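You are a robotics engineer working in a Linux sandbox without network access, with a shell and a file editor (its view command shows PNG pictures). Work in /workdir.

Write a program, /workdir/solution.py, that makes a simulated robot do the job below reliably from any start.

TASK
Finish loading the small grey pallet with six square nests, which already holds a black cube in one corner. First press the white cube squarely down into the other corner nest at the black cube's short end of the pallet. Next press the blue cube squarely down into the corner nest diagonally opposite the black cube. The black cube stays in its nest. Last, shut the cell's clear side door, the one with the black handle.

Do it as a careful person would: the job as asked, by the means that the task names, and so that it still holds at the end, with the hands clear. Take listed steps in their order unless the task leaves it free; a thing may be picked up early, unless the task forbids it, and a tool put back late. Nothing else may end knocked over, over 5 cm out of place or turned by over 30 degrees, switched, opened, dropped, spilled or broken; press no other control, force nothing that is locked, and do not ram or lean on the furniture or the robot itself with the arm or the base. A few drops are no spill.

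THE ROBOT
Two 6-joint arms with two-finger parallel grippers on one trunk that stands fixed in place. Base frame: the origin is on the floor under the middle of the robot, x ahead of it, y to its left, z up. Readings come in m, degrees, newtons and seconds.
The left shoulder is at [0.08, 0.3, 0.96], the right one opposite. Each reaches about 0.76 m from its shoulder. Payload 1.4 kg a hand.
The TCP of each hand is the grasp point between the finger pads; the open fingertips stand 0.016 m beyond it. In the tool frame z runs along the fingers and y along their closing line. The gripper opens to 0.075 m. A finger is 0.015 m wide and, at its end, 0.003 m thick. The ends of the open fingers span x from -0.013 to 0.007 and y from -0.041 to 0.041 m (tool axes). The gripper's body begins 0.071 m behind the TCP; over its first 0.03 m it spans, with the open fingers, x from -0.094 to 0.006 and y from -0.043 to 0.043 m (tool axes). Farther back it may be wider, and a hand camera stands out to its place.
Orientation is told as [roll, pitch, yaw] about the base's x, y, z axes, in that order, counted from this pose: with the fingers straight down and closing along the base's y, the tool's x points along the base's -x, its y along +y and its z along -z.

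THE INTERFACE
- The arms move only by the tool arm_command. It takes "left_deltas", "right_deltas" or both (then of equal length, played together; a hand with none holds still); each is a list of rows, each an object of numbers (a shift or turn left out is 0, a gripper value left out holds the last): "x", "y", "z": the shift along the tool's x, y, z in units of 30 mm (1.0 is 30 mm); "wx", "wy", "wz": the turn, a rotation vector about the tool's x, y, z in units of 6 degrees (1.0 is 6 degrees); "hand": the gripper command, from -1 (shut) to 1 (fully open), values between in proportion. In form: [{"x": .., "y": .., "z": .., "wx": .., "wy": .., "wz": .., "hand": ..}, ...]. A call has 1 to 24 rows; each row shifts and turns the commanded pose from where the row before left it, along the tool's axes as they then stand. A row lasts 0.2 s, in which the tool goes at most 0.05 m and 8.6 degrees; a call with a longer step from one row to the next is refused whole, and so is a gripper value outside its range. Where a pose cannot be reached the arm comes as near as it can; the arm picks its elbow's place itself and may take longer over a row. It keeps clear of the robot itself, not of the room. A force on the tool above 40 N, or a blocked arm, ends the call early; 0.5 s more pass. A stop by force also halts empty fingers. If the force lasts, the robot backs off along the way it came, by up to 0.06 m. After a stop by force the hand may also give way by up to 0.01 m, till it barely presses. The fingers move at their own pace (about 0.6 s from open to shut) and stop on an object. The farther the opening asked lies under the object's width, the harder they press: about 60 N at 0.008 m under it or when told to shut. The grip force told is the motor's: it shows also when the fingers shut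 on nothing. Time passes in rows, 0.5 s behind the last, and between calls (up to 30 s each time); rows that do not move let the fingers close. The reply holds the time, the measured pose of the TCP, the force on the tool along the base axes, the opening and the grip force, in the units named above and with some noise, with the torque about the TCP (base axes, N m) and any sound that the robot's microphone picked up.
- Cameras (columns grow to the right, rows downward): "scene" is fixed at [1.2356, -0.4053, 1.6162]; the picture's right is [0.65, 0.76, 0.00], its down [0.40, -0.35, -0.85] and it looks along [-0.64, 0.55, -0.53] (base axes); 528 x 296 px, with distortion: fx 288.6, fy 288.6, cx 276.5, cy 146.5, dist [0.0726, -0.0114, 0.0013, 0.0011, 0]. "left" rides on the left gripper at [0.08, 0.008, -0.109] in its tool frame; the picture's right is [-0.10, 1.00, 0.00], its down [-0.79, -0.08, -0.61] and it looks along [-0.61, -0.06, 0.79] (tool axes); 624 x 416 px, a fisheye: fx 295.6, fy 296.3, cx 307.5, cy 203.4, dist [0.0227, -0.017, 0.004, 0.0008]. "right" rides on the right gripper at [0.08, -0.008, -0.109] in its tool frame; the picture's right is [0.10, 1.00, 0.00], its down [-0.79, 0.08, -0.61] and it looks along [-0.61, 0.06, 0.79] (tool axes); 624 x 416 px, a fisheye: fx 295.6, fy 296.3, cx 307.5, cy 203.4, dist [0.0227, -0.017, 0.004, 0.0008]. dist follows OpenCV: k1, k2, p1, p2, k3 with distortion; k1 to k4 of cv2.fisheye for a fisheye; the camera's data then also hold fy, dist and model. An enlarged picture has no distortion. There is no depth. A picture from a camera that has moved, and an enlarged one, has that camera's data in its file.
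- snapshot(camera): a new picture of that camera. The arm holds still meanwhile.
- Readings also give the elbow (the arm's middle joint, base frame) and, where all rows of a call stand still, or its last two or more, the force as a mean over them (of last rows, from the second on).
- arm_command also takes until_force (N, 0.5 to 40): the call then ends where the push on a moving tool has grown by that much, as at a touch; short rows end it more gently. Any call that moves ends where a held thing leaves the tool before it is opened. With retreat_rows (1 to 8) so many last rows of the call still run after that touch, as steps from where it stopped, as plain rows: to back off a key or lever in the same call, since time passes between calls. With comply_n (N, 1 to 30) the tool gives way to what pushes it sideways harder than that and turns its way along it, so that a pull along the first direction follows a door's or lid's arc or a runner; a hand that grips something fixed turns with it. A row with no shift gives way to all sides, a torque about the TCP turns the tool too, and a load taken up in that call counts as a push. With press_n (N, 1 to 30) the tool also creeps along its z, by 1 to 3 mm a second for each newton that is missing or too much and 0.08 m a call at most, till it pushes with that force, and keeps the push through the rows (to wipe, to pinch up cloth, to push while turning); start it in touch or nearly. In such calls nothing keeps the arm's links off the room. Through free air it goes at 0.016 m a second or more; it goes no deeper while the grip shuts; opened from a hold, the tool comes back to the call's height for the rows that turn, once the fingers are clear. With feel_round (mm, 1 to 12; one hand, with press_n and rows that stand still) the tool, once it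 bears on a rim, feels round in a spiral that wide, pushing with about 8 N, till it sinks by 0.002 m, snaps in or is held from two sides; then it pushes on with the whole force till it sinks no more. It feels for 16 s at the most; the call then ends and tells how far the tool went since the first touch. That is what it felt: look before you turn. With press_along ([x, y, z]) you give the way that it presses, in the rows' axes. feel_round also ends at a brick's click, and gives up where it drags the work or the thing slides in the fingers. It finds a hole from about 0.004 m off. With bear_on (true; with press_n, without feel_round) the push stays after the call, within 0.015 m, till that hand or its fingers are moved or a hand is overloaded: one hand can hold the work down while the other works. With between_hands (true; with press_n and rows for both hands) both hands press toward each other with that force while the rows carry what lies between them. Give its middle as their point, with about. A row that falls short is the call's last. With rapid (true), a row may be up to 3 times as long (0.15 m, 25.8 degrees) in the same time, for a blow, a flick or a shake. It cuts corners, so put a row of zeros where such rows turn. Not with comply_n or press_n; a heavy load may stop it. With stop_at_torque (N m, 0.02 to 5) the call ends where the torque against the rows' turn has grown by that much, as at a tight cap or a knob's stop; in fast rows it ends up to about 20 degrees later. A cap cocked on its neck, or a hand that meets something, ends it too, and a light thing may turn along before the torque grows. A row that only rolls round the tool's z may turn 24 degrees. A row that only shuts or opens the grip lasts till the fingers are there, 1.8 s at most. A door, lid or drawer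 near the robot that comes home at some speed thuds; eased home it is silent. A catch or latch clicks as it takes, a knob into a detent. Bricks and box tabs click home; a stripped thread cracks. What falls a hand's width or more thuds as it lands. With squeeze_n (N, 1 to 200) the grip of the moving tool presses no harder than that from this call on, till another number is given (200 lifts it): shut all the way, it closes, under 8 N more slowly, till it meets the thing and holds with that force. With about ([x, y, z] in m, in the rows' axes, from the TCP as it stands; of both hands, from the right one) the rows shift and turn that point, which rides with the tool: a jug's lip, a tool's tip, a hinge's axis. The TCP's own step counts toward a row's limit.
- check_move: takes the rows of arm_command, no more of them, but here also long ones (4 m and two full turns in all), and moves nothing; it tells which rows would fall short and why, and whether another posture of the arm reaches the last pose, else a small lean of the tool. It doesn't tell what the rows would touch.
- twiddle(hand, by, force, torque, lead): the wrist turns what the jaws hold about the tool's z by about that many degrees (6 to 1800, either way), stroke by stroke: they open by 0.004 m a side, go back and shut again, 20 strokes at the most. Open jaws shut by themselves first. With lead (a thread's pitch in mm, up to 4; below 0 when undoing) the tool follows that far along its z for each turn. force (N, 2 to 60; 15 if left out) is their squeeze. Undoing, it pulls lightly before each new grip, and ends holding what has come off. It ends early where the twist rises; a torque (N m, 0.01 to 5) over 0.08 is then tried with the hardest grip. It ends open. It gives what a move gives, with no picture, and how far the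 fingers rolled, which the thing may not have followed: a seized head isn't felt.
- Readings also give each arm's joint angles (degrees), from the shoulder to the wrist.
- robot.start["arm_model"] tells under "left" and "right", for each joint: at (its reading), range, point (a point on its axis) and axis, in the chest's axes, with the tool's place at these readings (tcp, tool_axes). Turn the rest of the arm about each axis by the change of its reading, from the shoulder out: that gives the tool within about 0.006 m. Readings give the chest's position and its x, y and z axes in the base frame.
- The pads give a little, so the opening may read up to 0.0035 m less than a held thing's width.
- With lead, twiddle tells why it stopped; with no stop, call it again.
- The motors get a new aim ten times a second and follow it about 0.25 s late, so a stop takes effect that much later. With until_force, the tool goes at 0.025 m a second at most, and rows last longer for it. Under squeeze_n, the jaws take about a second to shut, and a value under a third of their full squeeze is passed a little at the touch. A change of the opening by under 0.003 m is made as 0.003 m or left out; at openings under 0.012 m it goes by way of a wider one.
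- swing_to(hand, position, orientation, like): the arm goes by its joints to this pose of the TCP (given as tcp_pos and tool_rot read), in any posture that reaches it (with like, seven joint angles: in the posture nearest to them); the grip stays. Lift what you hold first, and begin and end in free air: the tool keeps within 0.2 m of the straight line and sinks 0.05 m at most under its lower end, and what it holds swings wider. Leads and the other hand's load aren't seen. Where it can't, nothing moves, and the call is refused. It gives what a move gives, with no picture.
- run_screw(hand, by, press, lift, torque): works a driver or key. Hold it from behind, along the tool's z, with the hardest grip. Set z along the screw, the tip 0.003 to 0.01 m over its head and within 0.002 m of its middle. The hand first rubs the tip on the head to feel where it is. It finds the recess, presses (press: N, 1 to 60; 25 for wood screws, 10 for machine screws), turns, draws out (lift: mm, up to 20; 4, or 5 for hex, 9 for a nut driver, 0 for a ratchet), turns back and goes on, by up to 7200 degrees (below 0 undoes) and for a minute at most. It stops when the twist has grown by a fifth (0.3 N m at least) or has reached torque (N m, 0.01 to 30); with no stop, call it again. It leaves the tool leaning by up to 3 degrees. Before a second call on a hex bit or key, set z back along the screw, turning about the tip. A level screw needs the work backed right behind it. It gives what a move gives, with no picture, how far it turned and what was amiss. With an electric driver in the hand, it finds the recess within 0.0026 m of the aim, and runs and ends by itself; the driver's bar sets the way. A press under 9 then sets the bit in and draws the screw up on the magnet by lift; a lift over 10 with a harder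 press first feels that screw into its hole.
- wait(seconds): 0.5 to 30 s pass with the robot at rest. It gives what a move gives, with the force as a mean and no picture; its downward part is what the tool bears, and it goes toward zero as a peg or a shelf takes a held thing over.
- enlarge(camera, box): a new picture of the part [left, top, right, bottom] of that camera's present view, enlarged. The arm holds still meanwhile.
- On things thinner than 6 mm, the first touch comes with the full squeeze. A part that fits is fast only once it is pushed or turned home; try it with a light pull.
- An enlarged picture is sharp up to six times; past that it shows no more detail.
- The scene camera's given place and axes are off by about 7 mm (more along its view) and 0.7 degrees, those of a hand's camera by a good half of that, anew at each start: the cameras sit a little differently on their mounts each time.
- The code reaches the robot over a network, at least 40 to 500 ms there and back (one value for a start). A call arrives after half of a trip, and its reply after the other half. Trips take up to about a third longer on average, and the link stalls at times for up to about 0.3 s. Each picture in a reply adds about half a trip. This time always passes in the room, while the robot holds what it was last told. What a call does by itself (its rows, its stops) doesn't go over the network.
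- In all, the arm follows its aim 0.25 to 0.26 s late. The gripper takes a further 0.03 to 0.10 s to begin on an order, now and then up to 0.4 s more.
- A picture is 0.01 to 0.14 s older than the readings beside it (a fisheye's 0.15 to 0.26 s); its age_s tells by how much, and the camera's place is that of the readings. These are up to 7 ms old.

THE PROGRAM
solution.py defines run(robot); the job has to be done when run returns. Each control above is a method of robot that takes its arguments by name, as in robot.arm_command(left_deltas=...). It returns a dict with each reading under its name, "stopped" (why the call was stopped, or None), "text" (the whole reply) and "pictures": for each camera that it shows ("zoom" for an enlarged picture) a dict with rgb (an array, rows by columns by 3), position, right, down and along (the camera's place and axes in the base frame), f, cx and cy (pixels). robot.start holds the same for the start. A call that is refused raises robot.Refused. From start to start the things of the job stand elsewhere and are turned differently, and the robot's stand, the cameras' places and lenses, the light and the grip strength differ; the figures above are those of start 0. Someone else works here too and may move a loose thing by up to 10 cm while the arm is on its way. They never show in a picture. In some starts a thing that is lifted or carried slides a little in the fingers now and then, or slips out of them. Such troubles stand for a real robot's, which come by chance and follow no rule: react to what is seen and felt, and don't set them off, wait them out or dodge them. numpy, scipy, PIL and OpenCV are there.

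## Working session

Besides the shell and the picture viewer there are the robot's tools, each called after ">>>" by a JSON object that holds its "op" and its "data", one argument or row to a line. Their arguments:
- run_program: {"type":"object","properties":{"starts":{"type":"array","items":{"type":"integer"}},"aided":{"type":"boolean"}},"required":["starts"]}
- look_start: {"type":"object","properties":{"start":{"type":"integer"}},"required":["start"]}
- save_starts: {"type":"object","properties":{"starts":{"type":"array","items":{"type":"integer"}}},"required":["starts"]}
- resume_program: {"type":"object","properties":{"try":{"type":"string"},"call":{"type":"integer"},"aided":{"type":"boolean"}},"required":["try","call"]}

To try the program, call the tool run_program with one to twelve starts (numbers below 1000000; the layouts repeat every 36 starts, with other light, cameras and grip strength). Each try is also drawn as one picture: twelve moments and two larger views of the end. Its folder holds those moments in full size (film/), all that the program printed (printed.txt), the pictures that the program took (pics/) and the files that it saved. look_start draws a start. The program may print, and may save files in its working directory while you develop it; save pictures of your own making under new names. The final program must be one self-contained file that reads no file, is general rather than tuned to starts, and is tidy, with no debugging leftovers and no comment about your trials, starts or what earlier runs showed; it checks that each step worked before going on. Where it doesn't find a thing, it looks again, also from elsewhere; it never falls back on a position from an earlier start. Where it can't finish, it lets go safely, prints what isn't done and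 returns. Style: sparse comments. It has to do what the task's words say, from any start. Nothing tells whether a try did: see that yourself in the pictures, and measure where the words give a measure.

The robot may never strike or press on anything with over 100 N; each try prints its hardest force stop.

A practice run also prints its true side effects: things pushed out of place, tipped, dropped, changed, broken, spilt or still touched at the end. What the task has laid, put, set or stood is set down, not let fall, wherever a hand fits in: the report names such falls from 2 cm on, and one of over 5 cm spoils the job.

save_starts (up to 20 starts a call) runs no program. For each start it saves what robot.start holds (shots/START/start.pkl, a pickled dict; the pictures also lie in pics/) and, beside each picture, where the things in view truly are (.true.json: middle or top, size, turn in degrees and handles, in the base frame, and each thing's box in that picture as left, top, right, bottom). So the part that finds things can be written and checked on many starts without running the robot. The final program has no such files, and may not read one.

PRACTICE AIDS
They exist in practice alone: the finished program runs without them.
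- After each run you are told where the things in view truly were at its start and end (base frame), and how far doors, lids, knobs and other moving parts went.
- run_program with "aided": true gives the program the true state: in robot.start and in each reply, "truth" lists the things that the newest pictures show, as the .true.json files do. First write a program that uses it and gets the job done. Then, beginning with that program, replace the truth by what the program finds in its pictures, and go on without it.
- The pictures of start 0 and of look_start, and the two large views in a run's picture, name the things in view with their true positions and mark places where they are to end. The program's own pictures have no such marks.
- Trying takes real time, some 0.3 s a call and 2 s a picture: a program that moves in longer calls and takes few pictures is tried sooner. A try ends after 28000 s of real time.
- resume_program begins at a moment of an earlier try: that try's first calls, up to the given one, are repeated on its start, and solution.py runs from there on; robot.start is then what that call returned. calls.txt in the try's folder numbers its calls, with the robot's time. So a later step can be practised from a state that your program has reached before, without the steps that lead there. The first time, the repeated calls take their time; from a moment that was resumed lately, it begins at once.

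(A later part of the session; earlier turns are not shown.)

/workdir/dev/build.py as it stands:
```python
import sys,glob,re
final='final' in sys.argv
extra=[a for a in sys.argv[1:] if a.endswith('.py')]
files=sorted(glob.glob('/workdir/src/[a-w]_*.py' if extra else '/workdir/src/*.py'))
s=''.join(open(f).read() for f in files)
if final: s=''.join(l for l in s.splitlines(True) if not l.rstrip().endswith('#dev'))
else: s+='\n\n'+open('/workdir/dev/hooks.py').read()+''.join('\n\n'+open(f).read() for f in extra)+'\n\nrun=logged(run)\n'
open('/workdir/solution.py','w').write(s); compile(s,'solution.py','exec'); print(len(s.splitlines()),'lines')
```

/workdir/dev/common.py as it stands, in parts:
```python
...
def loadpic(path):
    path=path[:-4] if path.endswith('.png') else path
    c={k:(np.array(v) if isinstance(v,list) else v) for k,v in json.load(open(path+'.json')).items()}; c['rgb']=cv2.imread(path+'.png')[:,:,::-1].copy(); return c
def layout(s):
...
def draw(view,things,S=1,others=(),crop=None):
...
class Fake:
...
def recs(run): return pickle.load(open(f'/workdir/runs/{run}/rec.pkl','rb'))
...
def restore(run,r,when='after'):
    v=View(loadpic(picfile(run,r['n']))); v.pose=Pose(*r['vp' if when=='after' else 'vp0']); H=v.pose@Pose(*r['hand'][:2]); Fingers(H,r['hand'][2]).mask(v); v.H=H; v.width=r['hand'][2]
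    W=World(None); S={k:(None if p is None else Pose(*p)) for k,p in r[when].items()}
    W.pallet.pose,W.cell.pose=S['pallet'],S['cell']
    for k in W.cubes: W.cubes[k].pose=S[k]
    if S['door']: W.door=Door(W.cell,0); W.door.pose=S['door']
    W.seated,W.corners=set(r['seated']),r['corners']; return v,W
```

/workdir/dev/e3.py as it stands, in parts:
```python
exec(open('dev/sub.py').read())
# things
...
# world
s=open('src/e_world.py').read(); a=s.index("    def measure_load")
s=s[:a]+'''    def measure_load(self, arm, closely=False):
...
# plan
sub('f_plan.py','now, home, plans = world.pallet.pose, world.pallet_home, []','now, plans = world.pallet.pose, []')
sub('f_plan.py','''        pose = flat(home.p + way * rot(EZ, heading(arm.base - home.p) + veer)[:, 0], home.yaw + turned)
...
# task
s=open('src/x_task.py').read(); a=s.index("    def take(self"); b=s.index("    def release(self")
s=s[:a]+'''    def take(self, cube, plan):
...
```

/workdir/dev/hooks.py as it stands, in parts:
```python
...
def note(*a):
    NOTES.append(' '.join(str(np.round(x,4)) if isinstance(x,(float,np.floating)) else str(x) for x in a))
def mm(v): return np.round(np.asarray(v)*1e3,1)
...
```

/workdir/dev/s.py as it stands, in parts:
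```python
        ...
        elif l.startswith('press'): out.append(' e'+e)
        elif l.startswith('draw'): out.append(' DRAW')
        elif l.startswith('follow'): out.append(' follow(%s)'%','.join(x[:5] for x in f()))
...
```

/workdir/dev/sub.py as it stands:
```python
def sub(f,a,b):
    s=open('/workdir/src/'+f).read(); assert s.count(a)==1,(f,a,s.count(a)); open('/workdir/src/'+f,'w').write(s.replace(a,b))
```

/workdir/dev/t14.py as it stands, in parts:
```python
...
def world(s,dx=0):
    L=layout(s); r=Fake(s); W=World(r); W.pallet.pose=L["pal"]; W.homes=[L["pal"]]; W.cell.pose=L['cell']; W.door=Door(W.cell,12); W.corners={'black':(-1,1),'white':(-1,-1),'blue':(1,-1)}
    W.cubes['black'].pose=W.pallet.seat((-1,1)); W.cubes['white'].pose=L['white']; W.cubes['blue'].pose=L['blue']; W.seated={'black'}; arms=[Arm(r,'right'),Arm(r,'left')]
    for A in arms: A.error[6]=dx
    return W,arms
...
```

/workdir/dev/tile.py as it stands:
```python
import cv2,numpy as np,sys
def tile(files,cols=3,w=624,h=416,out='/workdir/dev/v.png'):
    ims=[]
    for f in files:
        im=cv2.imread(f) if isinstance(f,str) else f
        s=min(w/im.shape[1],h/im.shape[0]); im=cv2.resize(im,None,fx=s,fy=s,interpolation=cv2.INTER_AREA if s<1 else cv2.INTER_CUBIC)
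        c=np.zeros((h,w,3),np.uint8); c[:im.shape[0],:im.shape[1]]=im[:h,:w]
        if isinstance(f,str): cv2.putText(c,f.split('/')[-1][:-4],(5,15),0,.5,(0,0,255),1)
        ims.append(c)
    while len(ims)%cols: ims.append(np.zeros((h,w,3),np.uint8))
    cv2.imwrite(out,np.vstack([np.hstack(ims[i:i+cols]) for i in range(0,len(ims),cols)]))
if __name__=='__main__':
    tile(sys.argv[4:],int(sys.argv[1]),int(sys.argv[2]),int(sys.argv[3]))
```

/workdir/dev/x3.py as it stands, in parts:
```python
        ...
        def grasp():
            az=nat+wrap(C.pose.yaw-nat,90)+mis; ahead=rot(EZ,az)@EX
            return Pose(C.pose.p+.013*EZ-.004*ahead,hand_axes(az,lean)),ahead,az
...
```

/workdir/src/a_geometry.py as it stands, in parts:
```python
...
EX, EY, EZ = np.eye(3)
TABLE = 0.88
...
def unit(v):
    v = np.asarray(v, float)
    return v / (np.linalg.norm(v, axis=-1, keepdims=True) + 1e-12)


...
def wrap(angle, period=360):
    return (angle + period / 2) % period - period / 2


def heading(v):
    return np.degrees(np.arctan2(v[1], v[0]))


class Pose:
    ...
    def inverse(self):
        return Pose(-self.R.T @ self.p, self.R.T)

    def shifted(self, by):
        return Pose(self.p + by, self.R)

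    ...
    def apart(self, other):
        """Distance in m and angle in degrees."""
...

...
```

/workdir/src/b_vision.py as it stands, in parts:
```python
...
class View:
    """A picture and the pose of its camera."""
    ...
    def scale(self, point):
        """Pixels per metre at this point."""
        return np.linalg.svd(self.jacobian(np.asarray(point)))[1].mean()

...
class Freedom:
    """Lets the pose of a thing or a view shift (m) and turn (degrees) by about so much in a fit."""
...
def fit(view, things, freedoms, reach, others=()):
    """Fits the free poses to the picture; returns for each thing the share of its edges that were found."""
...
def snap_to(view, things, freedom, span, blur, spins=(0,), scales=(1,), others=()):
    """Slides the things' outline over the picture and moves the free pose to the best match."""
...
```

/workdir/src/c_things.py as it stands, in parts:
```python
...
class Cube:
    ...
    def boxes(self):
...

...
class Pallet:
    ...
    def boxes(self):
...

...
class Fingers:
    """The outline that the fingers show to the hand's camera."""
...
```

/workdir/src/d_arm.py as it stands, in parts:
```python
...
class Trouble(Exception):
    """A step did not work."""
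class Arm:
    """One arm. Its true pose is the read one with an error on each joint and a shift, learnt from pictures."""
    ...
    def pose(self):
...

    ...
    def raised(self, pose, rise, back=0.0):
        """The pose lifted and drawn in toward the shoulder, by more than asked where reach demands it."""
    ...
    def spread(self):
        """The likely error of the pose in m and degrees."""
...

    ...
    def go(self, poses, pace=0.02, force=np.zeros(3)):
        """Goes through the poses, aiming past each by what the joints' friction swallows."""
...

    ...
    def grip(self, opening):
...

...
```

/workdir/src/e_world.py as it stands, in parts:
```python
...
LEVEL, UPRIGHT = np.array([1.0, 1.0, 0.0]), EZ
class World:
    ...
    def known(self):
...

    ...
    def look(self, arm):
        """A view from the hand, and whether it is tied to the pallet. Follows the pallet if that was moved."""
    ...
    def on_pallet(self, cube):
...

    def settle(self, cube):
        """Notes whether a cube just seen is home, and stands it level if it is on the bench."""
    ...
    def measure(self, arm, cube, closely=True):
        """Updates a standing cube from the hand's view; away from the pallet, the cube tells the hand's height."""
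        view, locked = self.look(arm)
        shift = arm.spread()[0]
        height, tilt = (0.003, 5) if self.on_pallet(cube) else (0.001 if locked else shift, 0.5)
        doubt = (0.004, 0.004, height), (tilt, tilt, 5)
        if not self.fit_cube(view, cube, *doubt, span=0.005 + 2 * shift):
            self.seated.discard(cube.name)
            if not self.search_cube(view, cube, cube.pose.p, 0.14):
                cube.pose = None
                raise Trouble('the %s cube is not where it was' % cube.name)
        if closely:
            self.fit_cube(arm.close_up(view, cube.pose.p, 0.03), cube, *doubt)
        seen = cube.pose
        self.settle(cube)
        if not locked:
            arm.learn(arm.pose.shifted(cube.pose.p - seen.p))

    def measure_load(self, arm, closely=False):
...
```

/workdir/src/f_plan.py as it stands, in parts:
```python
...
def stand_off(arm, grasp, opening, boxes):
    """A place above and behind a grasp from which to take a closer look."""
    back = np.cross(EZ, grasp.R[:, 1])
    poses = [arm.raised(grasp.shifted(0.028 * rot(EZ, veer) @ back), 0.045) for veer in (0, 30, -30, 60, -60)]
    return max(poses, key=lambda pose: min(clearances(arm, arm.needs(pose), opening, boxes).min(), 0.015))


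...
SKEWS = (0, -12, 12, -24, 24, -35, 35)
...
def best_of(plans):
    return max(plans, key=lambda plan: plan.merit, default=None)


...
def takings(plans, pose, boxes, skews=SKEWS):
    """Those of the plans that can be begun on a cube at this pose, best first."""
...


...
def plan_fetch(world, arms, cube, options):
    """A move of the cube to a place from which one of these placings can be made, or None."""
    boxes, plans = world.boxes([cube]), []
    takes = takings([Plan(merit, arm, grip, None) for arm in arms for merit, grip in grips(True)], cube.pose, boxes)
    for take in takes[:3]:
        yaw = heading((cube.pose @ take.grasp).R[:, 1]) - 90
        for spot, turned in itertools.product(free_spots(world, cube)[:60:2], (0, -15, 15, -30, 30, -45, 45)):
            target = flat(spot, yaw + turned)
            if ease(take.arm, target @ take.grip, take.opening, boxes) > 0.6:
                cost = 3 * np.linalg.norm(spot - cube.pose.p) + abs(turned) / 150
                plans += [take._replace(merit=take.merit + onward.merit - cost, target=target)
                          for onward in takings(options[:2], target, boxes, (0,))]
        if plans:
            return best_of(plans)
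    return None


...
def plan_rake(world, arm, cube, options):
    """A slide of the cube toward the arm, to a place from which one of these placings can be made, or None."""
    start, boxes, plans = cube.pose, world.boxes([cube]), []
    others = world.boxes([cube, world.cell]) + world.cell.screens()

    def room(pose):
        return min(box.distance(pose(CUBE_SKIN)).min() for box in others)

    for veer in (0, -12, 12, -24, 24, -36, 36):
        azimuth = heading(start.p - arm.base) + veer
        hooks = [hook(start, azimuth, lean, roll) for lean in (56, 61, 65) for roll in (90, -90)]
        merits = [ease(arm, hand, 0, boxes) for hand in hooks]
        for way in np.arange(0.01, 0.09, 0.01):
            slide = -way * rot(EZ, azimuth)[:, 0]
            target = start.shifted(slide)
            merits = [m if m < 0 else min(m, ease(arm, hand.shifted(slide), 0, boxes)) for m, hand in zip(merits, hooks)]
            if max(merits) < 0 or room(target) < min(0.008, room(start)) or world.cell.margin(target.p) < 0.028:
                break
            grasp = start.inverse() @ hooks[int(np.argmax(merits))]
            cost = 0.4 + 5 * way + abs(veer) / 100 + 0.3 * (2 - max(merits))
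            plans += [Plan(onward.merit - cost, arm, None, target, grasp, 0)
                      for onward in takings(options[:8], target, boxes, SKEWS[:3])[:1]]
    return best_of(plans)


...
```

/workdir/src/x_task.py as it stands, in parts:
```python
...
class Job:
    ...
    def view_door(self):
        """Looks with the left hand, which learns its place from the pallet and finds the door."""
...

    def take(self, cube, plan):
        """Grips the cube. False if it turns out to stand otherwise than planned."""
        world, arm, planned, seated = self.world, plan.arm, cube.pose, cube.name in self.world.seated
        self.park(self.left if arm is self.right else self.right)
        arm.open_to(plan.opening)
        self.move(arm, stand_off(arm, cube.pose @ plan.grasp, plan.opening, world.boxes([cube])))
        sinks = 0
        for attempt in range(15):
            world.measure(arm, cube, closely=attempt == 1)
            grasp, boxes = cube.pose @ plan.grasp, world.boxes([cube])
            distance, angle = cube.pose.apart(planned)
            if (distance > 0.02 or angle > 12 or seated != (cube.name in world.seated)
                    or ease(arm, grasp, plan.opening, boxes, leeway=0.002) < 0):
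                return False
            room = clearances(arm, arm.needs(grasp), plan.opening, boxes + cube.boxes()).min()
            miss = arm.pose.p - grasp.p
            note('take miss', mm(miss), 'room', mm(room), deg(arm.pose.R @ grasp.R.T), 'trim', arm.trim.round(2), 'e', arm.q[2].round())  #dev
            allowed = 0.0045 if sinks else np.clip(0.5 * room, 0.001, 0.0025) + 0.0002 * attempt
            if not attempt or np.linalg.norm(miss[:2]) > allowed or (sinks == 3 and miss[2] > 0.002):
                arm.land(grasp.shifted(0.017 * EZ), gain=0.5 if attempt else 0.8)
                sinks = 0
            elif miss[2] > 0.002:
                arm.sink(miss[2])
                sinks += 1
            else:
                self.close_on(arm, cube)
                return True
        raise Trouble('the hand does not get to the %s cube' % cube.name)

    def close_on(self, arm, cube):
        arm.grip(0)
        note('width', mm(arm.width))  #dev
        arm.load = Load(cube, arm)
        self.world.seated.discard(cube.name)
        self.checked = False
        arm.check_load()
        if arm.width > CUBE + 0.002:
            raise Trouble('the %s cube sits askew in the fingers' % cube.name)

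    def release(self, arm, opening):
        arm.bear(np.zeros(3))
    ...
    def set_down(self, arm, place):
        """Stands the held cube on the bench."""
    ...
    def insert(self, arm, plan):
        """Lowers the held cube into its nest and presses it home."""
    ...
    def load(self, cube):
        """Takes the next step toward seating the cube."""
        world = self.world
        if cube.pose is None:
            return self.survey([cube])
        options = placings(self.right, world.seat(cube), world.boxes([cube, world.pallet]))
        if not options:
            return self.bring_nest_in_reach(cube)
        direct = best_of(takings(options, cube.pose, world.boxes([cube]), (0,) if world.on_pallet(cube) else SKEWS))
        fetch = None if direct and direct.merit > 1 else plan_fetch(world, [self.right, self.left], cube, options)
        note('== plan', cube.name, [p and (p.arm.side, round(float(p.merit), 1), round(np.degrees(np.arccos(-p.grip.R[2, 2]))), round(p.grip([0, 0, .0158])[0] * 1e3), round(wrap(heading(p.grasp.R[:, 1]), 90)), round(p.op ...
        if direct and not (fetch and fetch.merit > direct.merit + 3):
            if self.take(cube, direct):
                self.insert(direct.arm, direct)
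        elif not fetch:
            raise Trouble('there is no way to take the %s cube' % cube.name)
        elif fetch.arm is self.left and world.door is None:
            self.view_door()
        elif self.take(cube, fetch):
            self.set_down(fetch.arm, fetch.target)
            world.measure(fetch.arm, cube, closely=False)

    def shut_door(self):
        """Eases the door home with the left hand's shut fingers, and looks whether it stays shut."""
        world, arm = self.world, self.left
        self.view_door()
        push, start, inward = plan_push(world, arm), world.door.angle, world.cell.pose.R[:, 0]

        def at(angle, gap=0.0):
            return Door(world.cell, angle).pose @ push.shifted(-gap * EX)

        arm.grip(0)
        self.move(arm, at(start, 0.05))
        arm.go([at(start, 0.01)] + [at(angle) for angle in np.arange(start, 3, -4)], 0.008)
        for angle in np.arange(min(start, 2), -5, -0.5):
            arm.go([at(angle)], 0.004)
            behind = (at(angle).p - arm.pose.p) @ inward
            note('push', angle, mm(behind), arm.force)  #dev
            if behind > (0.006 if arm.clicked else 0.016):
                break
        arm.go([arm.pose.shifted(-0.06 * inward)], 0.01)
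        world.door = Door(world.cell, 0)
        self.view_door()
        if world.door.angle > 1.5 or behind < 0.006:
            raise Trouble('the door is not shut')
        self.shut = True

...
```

```bash
cd /workdir; cat > /tmp/e.py <<'E'
exec(open('dev/sub.py').read())
sub('f_plan.py',"back = np.cross(EZ, grasp.R[:, 1])","back = -unit(grasp.R[:, 2] * LEVEL)")
sub('f_plan.py',"0.3 * (2 - max(merits))","0.6 * (2 - max(merits))")
sub('f_plan.py',"cost = 3 * np.linalg.norm(spot - cube.pose.p) + abs(turned) / 150","cost = 3 + 3 * np.linalg.norm(spot - cube.pose.p) + abs(turned) / 150")
sub('x_task.py','''    def take(self, cube, plan):
        """Grips the cube. False if it turns out to stand otherwise than planned."""''','''    def reach_for(self, cube, plan):
        """Brings the fingers to their place at the cube. False if it turns out to stand otherwise than planned."""''')
sub('x_task.py',"plan.opening, boxes + cube.boxes()).min()","plan.opening, boxes + cube.boxes() * bool(plan.grip)).min()")
sub('x_task.py','''                self.close_on(arm, cube)
                return True
''','''                return True
''')
sub('x_task.py','''    def close_on(self, arm, cube):
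        arm.grip(0)
''','''    def rake(self, cube, plan):
        """Slides the cube nearer with a shut finger laid over its far edge."""
        arm, slide = plan.arm, plan.target.p - cube.pose.p
        if not self.reach_for(cube, plan):
            return
        start, hand = cube.pose, cube.pose @ plan.grasp
        arm.go([hand.shifted(share * slide) for share in np.linspace(0.1, 1, 7)], 0.004, 3 * unit(slide) - 5 * EZ)
        cube.pose = start.shifted(slide)
        arm.go([arm.raised(arm.pose, 0.025), arm.raised(arm.pose, 0.04, 0.02)], 0.01)
        self.world.measure(arm, cube, closely=False)
        note('raked', mm(cube.pose.p - start.p - slide), wrap(cube.pose.yaw - start.yaw, 90))  #dev
        if cube.pose.apart(start)[0] < 0.4 * np.linalg.norm(slide):
            raise Trouble('the %s cube does not slide' % cube.name)

    def take(self, cube, plan):
        arm = plan.arm
        if not self.reach_for(cube, plan):
            return False
        arm.grip(0)
''')
sub('x_task.py','''            raise Trouble('the %s cube sits askew in the fingers' % cube.name)
''','''            raise Trouble('the %s cube sits askew in the fingers' % cube.name)
        return True
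''')
s=open('src/x_task.py').read()
a=s.index("        direct = best_of(takings(options"); b=s.index("    def shut_door")
s=s[:a]+'''        loose = not world.on_pallet(cube)
        plan = direct = best_of(takings(options, cube.pose, world.boxes([cube]), SKEWS if loose else (0,)))
        if loose and (plan is None or plan.merit < options[0].merit + 1.1):
            plan = best_of([plan, plan_rake(world, self.right, cube, options)])
        if plan is None or plan.merit < min(options[0].merit, 1.5):
            plan = best_of([plan, plan_fetch(world, [self.right, self.left], cube, options)])
        note('== plan', cube.name, round(float(options[0].merit), 1), 'direct' if plan is direct else 'fetch' if plan.grip else 'rake', plan and (plan.arm.side, round(float(plan.merit), 1), round(np.degrees(np.arccos(-plan.grasp.R[2, 2]))), plan.grip and (round(plan.grip([0, 0, .0158])[0] * 1e3), round(wrap(heading(plan.grasp.R[:, 1]), 90)), round(plan.opening * 1e3))))  #dev
        if plan is None:
            raise Trouble('there is no way to take the %s cube' % cube.name)
        if plan is direct:
            if self.take(cube, plan):
                self.insert(plan.arm, plan)
        elif plan.grip is None:
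            self.rake(cube, plan)
        elif plan.arm is self.left and world.door is None:
            self.view_door()
        elif self.take(cube, plan):
            self.set_down(plan.arm, plan.target)
            world.measure(plan.arm, cube, closely=False)

'''+s[b:]
open('src/x_task.py','w').write(s)
sub('f_plan.py',"return max(plans, key=lambda plan: plan.merit, default=None)","return max(filter(None, plans), key=lambda plan: plan.merit, default=None)")
E
python3 /tmp/e.py
cat > dev/t21.py <<'E'
exec(open('/workdir/dev/common.py').read())
for run in sys.argv[1:]:
    s=int(run.split('start')[1]); L=layout(s); print(run); last=None; ims=[]; k=0
    for r in recs(run):
        if r['f']!='fit_cube' or r['cube']!=['white'] or not r['r'] or r['n']==last: continue
        last=r['n']; v,W=restore(run,r)
        if v.data.get('model')!='fisheye' or W.cell.pose is None or W.cubes['white'].pose.p[2]>.897 or W.on_pallet(W.cubes['white']): continue
        def err(): return mm(W.cell.pose.inverse()(W.cubes['white'].pose.p)-L['cell'].inverse()(L['white'].p))[:2], round(W.cell.pose.yaw+45,1)
        e0=err(); sh=fit(v,[W.cell],[Freedom(W.cell,.003*LEVEL,.5*UPRIGHT)],.005*v.scale(W.cell.pose.p),W.known())[0]
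        print(' ',r['n'],'h',mm(v.H.p[2]-TABLE).round(),*e0,'->',*err(),round(sh,2)); k+=1
        if k>5: break
E
python3 dev/t21.py 022_start8 022_start28 021_start16 022_start1 022_start9
```

```text
022_start8
  3 h 165.0 [ 0.5 -0.1] 0.6 -> [ 0.5 -0.1] 0.6 0.99
  5 h 65.0 [-1.5  3.9] 0.6 -> [0.1 1.7] 0.5 0.43
  6 h 41.0 [-0.9  7.8] 0.6 -> [-1.4  8. ] 0.6 0.08
  8 h 179.0 [0.6 0.2] 0.7 -> [0.7 0.3] 0.7 0.95
  9 h 68.0 [-4.8  1.1] 0.7 -> [-3.7  0.8] 0.7 0.12
  10 h 31.0 [-5.5  4.7] 0.7 -> [-4.3  5. ] 0.7 0.12
022_start28
  4 h 177.0 [0.2 0.5] 0.2 -> [0.2 0.5] 0.2 0.88
  5 h 170.0 [0.2 0.6] 0.1 -> [0.2 0.6] 0.1 0.93
  6 h 170.0 [0.1 0.5] 0.1 -> [0.1 0.5] 0.1 0.94
  7 h 170.0 [0.3 0.5] 0.1 -> [0.3 0.5] 0.1 0.94
  8 h 170.0 [0.1 0.5] 0.1 -> [0.1 0.5] 0.1 0.94
  9 h 170.0 [0.3 0.6] 0.1 -> [0.3 0.6] 0.1 0.94
021_start16
  3 h 172.0 [-0.3  0.5] -0.0 -> [-0.3  0.8] -0.1 0.8
  7 h 66.0 [-0.7  0.9] -0.0 -> [-0.7  0.8] 0.1 0.87
  8 h 42.0 [-0.1  1.3] -0.0 -> [ 0.1 -1.5] 0.3 0.95
  10 h 27.0 [-0.6  1.5] -0.0 -> [-0.7  0.7] 0.3 0.78
  12 h 66.0 [   7.6 -113.6] -0.0 -> [   8.3 -114.1] -0.1 0.89
  13 h 66.0 [   7.9 -113.1] -0.0 -> [   8.1 -114. ] -0.0 0.86
022_start1
  3 h 180.0 [-0.4  1.8] 0.5 -> [-0.6  1.2] 0.4 0.99
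  4 h 64.0 [-0.2  1.7] 0.5 -> [0.4 0.8] 0.6 0.88
  5 h 38.0 [-0.8  1.3] 0.5 -> [0.5 0.7] 0.4 0.72
  7 h 28.0 [-0.8  1.5] 0.5 -> [0.7 0.1] 0.5 0.56
  8 h 24.0 [-0.4  1.9] 0.5 -> [1.4 0.7] 0.5 0.56
022_start9
  3 h 173.0 [0.8 0.7] 0.4 -> [0.8 0.8] 0.4 0.93
  4 h 62.0 [1.3 0.5] 0.4 -> [1.4 0.3] 0.3 0.68
  5 h 40.0 [ 0.6 -0.1] 0.4 -> [ 1.2 -0.1] 0.2 0.66
  7 h 23.0 [0.7 0.1] 0.4 -> [1.9 1.3] 0.4 0.44
```

```bash
cd /workdir; cat > /tmp/e.py <<'E'
exec(open('dev/sub.py').read())
sub('e_world.py','''        """Updates a standing cube from the hand's view; away from the pallet, the cube tells the hand's height."""
        view, locked = self.look(arm)
        shift = arm.spread()[0]
''','''        """Updates a standing cube from the hand's view; away from the pallet, the cube is the hand's landmark."""
        view, locked = self.look(arm)
        known, shift = cube.pose, arm.spread()[0]
''')
sub('e_world.py','''        seen = cube.pose
        self.settle(cube)
''','''        seen = cube.pose
        if not (locked or self.on_pallet(cube)) and seen.apart(known)[0] < 0.003 + 2 * shift:
            cube.pose = Pose(known.p, seen.R)
        self.settle(cube)
''')
E
python3 /tmp/e.py; python3 - <<'E'
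s=open('/workdir/dev/s.py').read()
s=s.replace("        elif l.startswith('draw')","        elif l.startswith('raked'): out.append(' e%s raked(%s)'%(e,','.join(x[:4] for x in f())))\n        elif l.startswith('draw')")
open('/workdir/dev/s.py','w').write(s)
E
python3 dev/build.py
```

```text
1760 lines
```

>>> {"op": "run_program", "data": {
  "starts": [1,8,28,52,62,55]
}}

```text
start 1: the program ran to its end; ended at 208 s after 116 calls; force stops 0; side effects: none; picture: runs/026_start1/film.png
truly, at the start (base frame, m): cube middle [0.635, -0.115, 0.892], turned -8.0 degrees; pallet front left nest top [0.637, -0.228, 0.885], turned -45.0 degrees; cube middle [0.736, -0.347, 0.892], turned 132.0 degrees; pallet front right nest top [0.697, -0.288, 0.885], turned -45.0 degrees; clear guard door middle [0.868, 0.269, 1.258], turned to 12.0 degrees (shut 0.0, open 95.0); cube middle [0.667, -0.199, 0.897], turned -45.0 degrees; cube pallet middle [0.682, -0.243, 0.886], turned -45.0 degrees; pen drawer middle [0.769, -0.318, 0.64], slid to 0.0 (shut 0.0, open 0.4)
truly, at the end (base frame, m): cube middle [0.625, -0.221, 0.897], turned 31.0 degrees; pallet front left nest top [0.625, -0.221, 0.885], turned -57.0 degrees; cube middle [0.67, -0.292, 0.897], turned 121.0 degrees; pallet front right nest top [0.67, -0.291, 0.885], turned -57.0 degrees; clear guard door middle [0.919, 0.206, 1.258], turned to -0.0 degrees (shut 0.0, open 95.0); cube pallet middle [0.665, -0.245, 0.886], turned -57.0 degrees; cube middle [0.66, -0.198, 0.897], turned -57.0 degrees
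truly, parts that move: clear guard door turns from 0 (shut) to 95 (open) degrees: 12 at the start, -0 to 12 on the way, -0 at the end; pen drawer slides from 0 (shut) to 400 (open) mm: 0 at the start, 0 to 0 on the way, 0 at the end; wavy front clamp lever turns from 0 (shut) to 90 (open) degrees: -0 at the start, -0 to -0 on the way, -0 at the end; wavy rear clamp lever turns from 0 (shut) to 90 (open) degrees: -0 at the start, -0 to -0 on the way, -0 at the end; spiral front clamp lever turns from 0 (shut) to 90 (open) degrees: -0 at the start, -0 to -0 on the way, -0 at the end; spiral rear clamp lever turns from 0 (shut) to 90 (open) degrees: -0 at the start, -0 to -0 on the way, -0 at the end; cube drawer slides from 0 (shut) to 400 (open) mm: 0 at the start, 0 to 0 on the way, 0 at the end
Done.

start 8: the program ran to its end; ended at 221 s after 118 calls; force stops 0; side effects: none; picture: runs/026_start8/film.png
truly, at the start (base frame, m): cube middle [0.658, 0.073, 0.892], turned 152.0 degrees; pallet front left nest top [0.608, -0.058, 0.885], turned -45.0 degrees; cube middle [0.75, -0.249, 0.892], turned 103.0 degrees; pallet front right nest top [0.668, -0.117, 0.885], turned -45.0 degrees; clear guard door middle [0.833, 0.446, 1.258], turned to 12.0 degrees (shut 0.0, open 95.0); cube pallet middle [0.653, -0.073, 0.886], turned -45.0 degrees; cube middle [0.638, -0.028, 0.897], turned -45.0 degrees; pen drawer middle [0.733, -0.141, 0.64], slid to 0.0 (shut 0.0, open 0.4)
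truly, at the end (base frame, m): cube middle [0.609, -0.058, 0.897], turned 134.0 degrees; pallet front left nest top [0.609, -0.058, 0.885], turned -45.0 degrees; cube middle [0.669, -0.117, 0.897], turned 135.0 degrees; pallet front right nest top [0.668, -0.117, 0.885], turned -45.0 degrees; clear guard door middle [0.883, 0.383, 1.258], turned to -0.0 degrees (shut 0.0, open 95.0)
truly, parts that move: clear guard door turns from 0 (shut) to 95 (open) degrees: 12 at the start, -0 to 12 on the way, -0 at the end; pen drawer slides from 0 (shut) to 400 (open) mm: 0 at the start, 0 to 0 on the way, 0 at the end; wavy front clamp lever turns from 0 (shut) to 90 (open) degrees: -0 at the start, -0 to -0 on the way, -0 at the end; wavy rear clamp lever turns from 0 (shut) to 90 (open) degrees: -0 at the start, -0 to -0 on the way, -0 at the end; spiral front clamp lever turns from 0 (shut) to 90 (open) degrees: -0 at the start, -0 to -0 on the way, -0 at the end; spiral rear clamp lever turns from 0 (shut) to 90 (open) degrees: -0 at the start, -0 to -0 on the way, -0 at the end; cube drawer slides from 0 (shut) to 400 (open) mm: 0 at the start, 0 to 0 on the way, 0 at the end; main switch turns from 0 (shut) to 90 (open) degrees: 90 at the start, 90 to 90 on the way, 90 at the end
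Done.

start 28: the program ran to its end; ended at 221 s after 123 calls; force stops 0; side effects: none; picture: runs/026_start28/film.png
truly, at the start (base frame, m): cube middle [0.612, 0.051, 0.892], turned 98.0 degrees; pallet front left nest top [0.557, -0.078, 0.885], turned -45.0 degrees; cube middle [0.66, -0.192, 0.892], turned 150.0 degrees; pallet front right nest top [0.617, -0.137, 0.885], turned -45.0 degrees; clear guard door middle [0.797, 0.41, 1.258], turned to 12.0 degrees (shut 0.0, open 95.0); cube pallet middle [0.602, -0.093, 0.886], turned -45.0 degrees; cube middle [0.587, -0.048, 0.897], turned -45.0 degrees; pen middle [0.569, -0.074, 0.615], turned -49.0 degrees; pen drawer middle [0.698, -0.177, 0.64], slid to 0.0 (shut 0.0, open 0.4); sticky notes middle [0.735, -0.24, 0.614], turned -40.0 degrees
truly, at the end (base frame, m): cube middle [0.561, -0.076, 0.897], turned 135.0 degrees; pallet front left nest top [0.559, -0.076, 0.885], turned -45.0 degrees; cube middle [0.619, -0.136, 0.897], turned -136.0 degrees; pallet front right nest top [0.619, -0.136, 0.885], turned -45.0 degrees; clear guard door middle [0.848, 0.347, 1.258], turned to -0.0 degrees (shut 0.0, open 95.0); cube pallet middle [0.604, -0.091, 0.886], turned -45.0 degrees
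truly, parts that move: clear guard door turns from 0 (shut) to 95 (open) degrees: 12 at the start, -0 to 12 on the way, -0 at the end; pen drawer slides from 0 (shut) to 400 (open) mm: 0 at the start, 0 to 0 on the way, 0 at the end; wavy front clamp lever turns from 0 (shut) to 90 (open) degrees: -0 at the start, -0 to -0 on the way, -0 at the end; wavy rear clamp lever turns from 0 (shut) to 90 (open) degrees: -0 at the start, -0 to -0 on the way, -0 at the end; spiral front clamp lever turns from 0 (shut) to 90 (open) degrees: -0 at the start, -0 to -0 on the way, -0 at the end; spiral rear clamp lever turns from 0 (shut) to 90 (open) degrees: -0 at the start, -0 to -0 on the way, -0 at the end; cube drawer slides from 0 (shut) to 400 (open) mm: 0 at the start, 0 to 0 on the way, 0 at the end
The left fingers are hard to see; the camera is taken to sit as told.
Setback: the white cube is not where it was
Done.

start 52: the program ran to its end; ended at 254 s after 153 calls; force stops 0; side effects: none; picture: runs/026_start52/film.png
truly, at the start (base frame, m): cube middle [0.573, 0.192, 0.892], turned 172.0 degrees; pallet front left nest top [0.557, 0.064, 0.885], turned -45.0 degrees; cube middle [0.689, -0.089, 0.892], turned -81.0 degrees; pallet front right nest top [0.617, 0.004, 0.885], turned -45.0 degrees; clear guard door middle [0.797, 0.552, 1.258], turned to 12.0 degrees (shut 0.0, open 95.0); cube middle [0.587, 0.093, 0.897], turned -45.0 degrees; cube pallet middle [0.602, 0.049, 0.886], turned -45.0 degrees; pen middle [0.569, 0.068, 0.615], turned -49.0 degrees; wavy contour stand middle [0.794, 0.152, 1.019], turned -90.0 degrees; wavy rear clamp lever middle [0.795, 0.181, 0.894], turned to -0.0 degrees (shut 0.0, open 90.0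); spiral contour stand middle [0.829, 0.258, 1.029], turned -90.0 degrees; spiral rear clamp lever middle [0.831, 0.287, 0.894], turned to -0.0 degrees (shut 0.0, open 90.0); wavy front clamp lever middle [0.795, 0.11, 0.894], turned to -0.0 degrees (shut 0.0, open 90.0); spiral front clamp lever middle [0.831, 0.216, 0.894], turned to -0.0 degrees (shut 0.0, open 90.0); pen middle [0.616, 0.021, 0.615], turned -46.0 degrees
truly, at the end (base frame, m): cube middle [0.559, 0.066, 0.897], turned 135.0 degrees; pallet front left nest top [0.559, 0.065, 0.885], turned -45.0 degrees; cube middle [0.619, 0.006, 0.897], turned -45.0 degrees; pallet front right nest top [0.618, 0.005, 0.885], turned -45.0 degrees; clear guard door middle [0.848, 0.489, 1.258], turned to -0.0 degrees (shut 0.0, open 95.0); cube middle [0.588, 0.094, 0.897], turned -45.0 degrees
truly, parts that move: clear guard door turns from 0 (shut) to 95 (open) degrees: 12 at the start, -0 to 12 on the way, -0 at the end; wavy rear clamp lever turns from 0 (shut) to 90 (open) degrees: -0 at the start, -0 to -0 on the way, -0 at the end; spiral rear clamp lever turns from 0 (shut) to 90 (open) degrees: -0 at the start, -0 to -0 on the way, -0 at the end; wavy front clamp lever turns from 0 (shut) to 90 (open) degrees: -0 at the start, -0 to -0 on the way, -0 at the end; spiral front clamp lever turns from 0 (shut) to 90 (open) degrees: -0 at the start, -0 to -0 on the way, -0 at the end; pen drawer slides from 0 (shut) to 400 (open) mm: 0 at the start, 0 to 0 on the way, 0 at the end
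The left fingers are hard to see; the camera is taken to sit as told.
The right fingers are hard to see; the camera is taken to sit as told.
Setback: the white cube sits askew in the fingers
Done.

start 62: the program ran to its end; ended at 317 s after 190 calls; force stops 0; side effects: none; picture: runs/026_start62/film.png
truly, at the start (base frame, m): cube middle [0.66, -0.109, 0.892], turned 62.0 degrees; pallet front left nest top [0.684, -0.218, 0.885], turned -45.0 degrees; cube middle [0.755, -0.349, 0.892], turned -178.0 degrees; pallet front right nest top [0.744, -0.277, 0.885], turned -45.0 degrees; clear guard door middle [0.868, 0.269, 1.258], turned to 12.0 degrees (shut 0.0, open 95.0); cube middle [0.714, -0.188, 0.897], turned -45.0 degrees; cube pallet middle [0.729, -0.233, 0.886], turned -45.0 degrees; pen drawer middle [0.769, -0.318, 0.64], slid to 0.0 (shut 0.0, open 0.4)
truly, at the end (base frame, m): cube middle [0.672, -0.208, 0.897], turned 31.0 degrees; pallet front left nest top [0.672, -0.209, 0.885], turned -58.0 degrees; cube middle [0.718, -0.28, 0.897], turned -148.0 degrees; pallet front right nest top [0.717, -0.28, 0.885], turned -58.0 degrees; clear guard door middle [0.919, 0.206, 1.258], turned to -0.0 degrees (shut 0.0, open 95.0)
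truly, parts that move: clear guard door turns from 0 (shut) to 95 (open) degrees: 12 at the start, -0 to 12 on the way, -0 at the end; pen drawer slides from 0 (shut) to 400 (open) mm: 0 at the start, 0 to 0 on the way, 0 at the end; wavy front clamp lever turns from 0 (shut) to 90 (open) degrees: -0 at the start, -0 to -0 on the way, -0 at the end; wavy rear clamp lever turns from 0 (shut) to 90 (open) degrees: -0 at the start, -0 to -0 on the way, -0 at the end; spiral front clamp lever turns from 0 (shut) to 90 (open) degrees: -0 at the start, -0 to -0 on the way, -0 at the end; spiral rear clamp lever turns from 0 (shut) to 90 (open) degrees: -0 at the start, -0 to -0 on the way, -0 at the end; cube drawer slides from 0 (shut) to 400 (open) mm: 0 at the start, 0 to 0 on the way, 0 at the end
Setback: the blue cube does not go into its nest
Done.

start 55: the program ran to its end; ended at 225 s after 117 calls; force stops 0; side effects: none; picture: runs/026_start55/film.png
truly, at the start (base frame, m): cube middle [0.631, 0.042, 0.892], turned -153.0 degrees; pallet front left nest top [0.643, -0.093, 0.885], turned -45.0 degrees; cube middle [0.735, -0.198, 0.892], turned -124.0 degrees; pallet front right nest top [0.702, -0.152, 0.885], turned -45.0 degrees; clear guard door middle [0.868, 0.41, 1.258], turned to 12.0 degrees (shut 0.0, open 95.0); cube pallet middle [0.687, -0.107, 0.886], turned -45.0 degrees; cube middle [0.672, -0.063, 0.897], turned -45.0 degrees
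truly, at the end (base frame, m): cube middle [0.634, -0.085, 0.897], turned -149.0 degrees; pallet front left nest top [0.634, -0.085, 0.885], turned -56.0 degrees; cube middle [0.682, -0.155, 0.897], turned -148.0 degrees; pallet front right nest top [0.681, -0.155, 0.885], turned -56.0 degrees; clear guard door middle [0.919, 0.347, 1.258], turned to -0.0 degrees (shut 0.0, open 95.0)
truly, parts that move: clear guard door turns from 0 (shut) to 95 (open) degrees: 12 at the start, -0 to 12 on the way, -0 at the end; wavy front clamp lever turns from 0 (shut) to 90 (open) degrees: -0 at the start, -0 to -0 on the way, -0 at the end; wavy rear clamp lever turns from 0 (shut) to 90 (open) degrees: -0 at the start, -0 to -0 on the way, -0 at the end; spiral front clamp lever turns from 0 (shut) to 90 (open) degrees: -0 at the start, -0 to -0 on the way, -0 at the end; pen drawer slides from 0 (shut) to 400 (open) mm: 0 at the start, 0 to 0 on the way, 0 at the end; cube drawer slides from 0 (shut) to 400 (open) mm: 0 at the start, 0 to 0 on the way, 0 at the end
Done.
```

```bash
cd /workdir; python3 dev/s.py 026
```

```text
026_start1 locks 28 [0.6, 0.65, 0.74, 0.8] 
  white1.8directright,3.5,53,7,12,50 0/15 1/1 e71.0 w24.1 | b 4.6/27 1.9/8 0.8/11 2.3/8 1.8/14 0.8/13 1.2/1 DRAW follow(0.88,2.3,-2.5,-0.6,0.742) b 1.6/2 e81.0 S[0.3,-0.9,0.3]
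  blue1.6rakeright,2.4,65 3/15 2/18 1/1 e63.0 raked(0.,0.,0.,-2.3)
  blue1.6directright,3.4,55,7,-12,50 2/16 2/3 1/-2 e62.0 w24.3 | b 1.2/22 0.9/10 1.2/12 0.6/10 0.3/3 e59.0 S[-0.3,-0.7,0.4] door(0.84,11.37)<click> push-1.0/8.8 door(0.69,-0.25)
026_start28 locks 28 [0.61, 0.84, 0.85, 0.86] calibrate left 0.5875 [-2.3 -1.8 4.5]calibrate left 0.5375 [-2.3 -1.8 4.5]
  white2.0rakeright,2.5,56 3/18 1/14 1/3
  !!the white cube is not where it was 
  white2.0rakeright,2.5,56 2/16 1/14 1/1 e62.0 raked(0.,0.,0.,2.45)
  white2.0directright,4.0,45,7,0,46 3/18 1/19 0/-2 e65.0 w24.1 | 4.5/25 3.5/9 0.9/13 0.3/13 0.3/2 e79.0 S[-0.4,-1.3,0.4]
  blue1.9directright,3.3,53,7,12,50 4/16 1/17 1/1 e61.0 w24.1 | 4.2/26 1.8/12 1.5/7 2.6/8 0.2/12 0.5/2 e73.0 S[-0.7,-0.6,0.,] door(0.63,1.482)<click> push-0.5172/7.2 door(0.84,0.035)
026_start52 locks 28 [0.78, 0.81, 0.83, 0.83] calibrate left 0.4625 [-2.2 -3.4 3.5]calibrate left 0.475 [-2.2 -3.4 3.6]calibrate right 0.275 [-1.5 -3.2 0.4]calibrate right 0.3625 [-1.5 -3.3 0.2]
  white1.9fetchleft,1.8,48,7,-35,55 door(0.34,16.54) door(0.84,11.95)
  white1.9fetchleft,1.8,48,7,-35,55 1/16 2/-1 e68.0 w33.3 |
  !!the white cube sits askew in the fingers 
  white1.9rakeright,3.2,56 2/12 2/5 2/-2 e68.0 raked(0.,0.,0.,-0.1)
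  white1.9directright,3.9,48,7,0,46 follow(0.23,-4.2,-12.,-0.4,-0.59) 2/14 2/3 2/-1 e64.0 w24.1 | b 1.9/21 1.9/12 0.7/13 1.0/3 e66.0 S[0.9,-1.2,0.2]
  blue1.8directright,3.2,53,7,0,46 7/21 2/14 2/8 2/3 2/4 2/11 1/10 2/3 2/0 e52.0 w24.1 | b 7.4/25 2.5/12 0.6/8 0.6/5 0.2/12 0.5/2 e65.0 S[-0.2,-1.6,0.2] door(0.84,12.05)<click> push-1.5/8.8 door(0.86,0.227)
026_start55 locks 25 [0.64, 0.65, 0.71, 0.75] 
  white1.8directright,3.1,53,7,0,46 1/12 1/6 1/1 e46.0 w24.1 | 1.6/27 0.9/14 2.1/7 0.9/14 1.2/2 DRAW follow(0.88,1.2,0.2,0.,2.209) 1.3/2 e74.0 S[0.9,-0.3,0.3]
  blue1.6rakeright,2.4,61 4/16 2/20 2/-0 e64.0 raked(0.,0.,0.,-3.0)
  blue1.7directright,3.5,53,7,-12,50 1/11 1/6 1/-1 e65.0 w24.2 | b 2.5/25 1.2/14 0.9/12 1.3/7 0.3/12 0.8/2 e57.0 S[-0.7,-1.1,0.2] door(0.36,0.337) door(0.72,12.52)<click> push-1.0/10.5 door(0.61,0.672)
026_start62 locks 54 [0.22, 0.45, 0.58, 0.79] 
  white1.2directright,2.6,55,7,-12,50 1/16 2/0 e61.0 w24.4 | b 1.9/28 1.4/8 1.1/15 1.6/9 b 1.1/10 0.6/11 1.2/0 DRAW follow(0.84,3.9,-1.5,-0.6,1.573) 1.3/0 e73.0 S[1.1,-1.1,0.,]
  blue0.6rakeright,1.7,65 4/17 1/19 1/0 e62.0 raked(0.,0.,0.,-1.6)
  blue0.6directright,2.5,55,7,0,46 1/15 1/-0 e79.0 w24.1 | follow(0.48,-0.1,0.1,-0.1,-0.92) b 1.3/24 1.8/8 2.8/8 2.2/8 0.8/11 1.7/7 1.6/14 3.0/12 b 1.2/11 1.0/10 0.4/9 1.3/8 0.7/13 0.9/6 1.6/9 1.2/13 0.8/9 1.1/10 1.7/7 0.8/13 1.7/8 1.6/12 2.6/8 1.2/11 2.1/7
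  !!the blue cube does not go into its nest 
  blue0.6directright,2.6,57,7,0,46 3/21 2/-0 e75.0 w24.1 | follow(0.38,-2.4,0.2,0.2,0.493) 3.3/28 1.7/7 1.7/12 0.7/14 1.2/0 e52.0 S[-0.6,-0.9,-0.6] door(0.73,11.53)<click> push-0.5/6.6 door(0.80,-0.46)
026_start8 locks 18 [0.73, 0.74, 0.75, 0.76] 
  white2.0rakeright,2.7,65 3/16 1/20 1/-1 e61.0 raked(0.,0.,0.,0.62)
  white2.0directright,3.7,53,7,0,46 4/14 1/16 2/1 e61.0 w24.0 | 6.5/26 2.2/10 1.7/14 0.4/11 0.7/0 e79.0 S[0.2,-0.5,0.2]
  blue1.6rakeright,3.0,61 3/18 2/20 1/0 e62.0 raked(0.,0.,0.,-0.4)
  blue1.6directright,3.5,55,7,0,46 1/13 3/-1 e59.0 w24.0 | 4.4/21 0.6/12 0.6/2 e62.0 S[-1.,-1.3,0.4] door(0.76,12.36)<click> push-1.0/10.0 door(0.76,0.502)
```

```bash
cd /workdir; ls runs/026_start52/pics | head; cat dev/tile.py; cat dev/ov.py; cat > dev/t22.py <<'E'
exec(open('/workdir/dev/common.py').read())
ims=[]
for run,side in (('026_start52','left'),('026_start52','right'),('026_start28','left'),('026_start8','right')):
    A=Arm(Fake(0),side); pic=loadpic(f'/workdir/runs/{run}/pics/000_{side}.png'); 
    v=View(pic); F=Fingers(Pose(),.0749); v.pose=A.mount
    fr=Freedom(v,.004,.35); snap_to(v,[F],fr,36,2,(-2,0,2),np.arange(.88,1.13,.04)); sh=fit(v,[F],[fr],7)[0]; print(run,side,sh,v.level,v.faint,mm(v.pose.p-A.mount.p))
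    ims.append(draw(v,[F],2)[300:,100:1150])
cv2.imwrite('/workdir/dev/v.png',np.vstack([np.hstack(ims[:2]),np.hstack(ims[2:])]))
E
python3 dev/t22.py
```

```text
000_left.json
000_left.png
000_right.json
000_right.png
000_scene.json
000_scene.png
001_left.json
001_left.png
003_right.json
003_right.png
import cv2,numpy as np,sys
def tile(files,cols=3,w=624,h=416,out='/workdir/dev/v.png'):
    ims=[]
    for f in files:
        im=cv2.imread(f) if isinstance(f,str) else f
        s=min(w/im.shape[1],h/im.shape[0]); im=cv2.resize(im,None,fx=s,fy=s,interpolation=cv2.INTER_AREA if s<1 else cv2.INTER_CUBIC)
        c=np.zeros((h,w,3),np.uint8); c[:im.shape[0],:im.shape[1]]=im[:h,:w]
        if isinstance(f,str): cv2.putText(c,f.split('/')[-1][:-4],(5,15),0,.5,(0,0,255),1)
        ims.append(c)
    while len(ims)%cols: ims.append(np.zeros((h,w,3),np.uint8))
    cv2.imwrite(out,np.vstack([np.hstack(ims[i:i+cols]) for i in range(0,len(ims),cols)]))
if __name__=='__main__':
    tile(sys.argv[4:],int(sys.argv[1]),int(sys.argv[2]),int(sys.argv[3]))
"""ov.py RUN kind [cols w h] picture numbers: overlays"""
exec(open('/workdir/dev/common.py').read())
run,kind=sys.argv[1:3]; cols,w,h=map(int,sys.argv[3:6]); ns=list(map(int,sys.argv[6:])); R=recs(run); ims=[]
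if not ns:
    for n in sorted({r['n'] for r in R}):
        rr=[r for r in R if r['n']==n]; print(n,picfile(run,n).split('/')[-1],' '.join('%s%s:%s'%(r['f'][:6],r['cube'][0][:2] if r['cube'] else '',round(r['r'],2) if isinstance(r['r'],float) else r['r']) for r in rr[:4]))
for n in ns:
    rr=[r for r in R if r['n']==n and (kind!='cube' or r['f']=='fit_cube')]
    r=max(rr,key=lambda r:r['r']) if kind=='cube' else rr[-1]; v,W=restore(run,r)
    if kind=='cube': C=W.cubes[r['cube'][0]]; S=max(1,int(400/(v.scale(C.pose.p)*.05))); im=draw(v,[C],S,W.known(),crop=v.scale(C.pose.p)*.012)
    else: im=draw(v,W.known(),2,crop=30 if kind=='crop' else None)
    im=np.ascontiguousarray(im); cv2.putText(im,str(n),(5,25),0,.8,(0,0,255),2); ims.append(im)
if ims: tile(ims,cols,w,h)
026_start52 left 0.45 139.6666717529297 0.006184229135513306 [-2.1 -2.3  4.2]
026_start52 right 0.275 155.0 0.00825711178779602 [-1.7 -3.3  0.2]
026_start28 left 0.5875 157.3333282470703 0.00682990837097168 [-2.4 -1.   4.5]
026_start8 right 0.9625 151.0 0.006806823492050171 [-2.9 -0.8  2.2]
```

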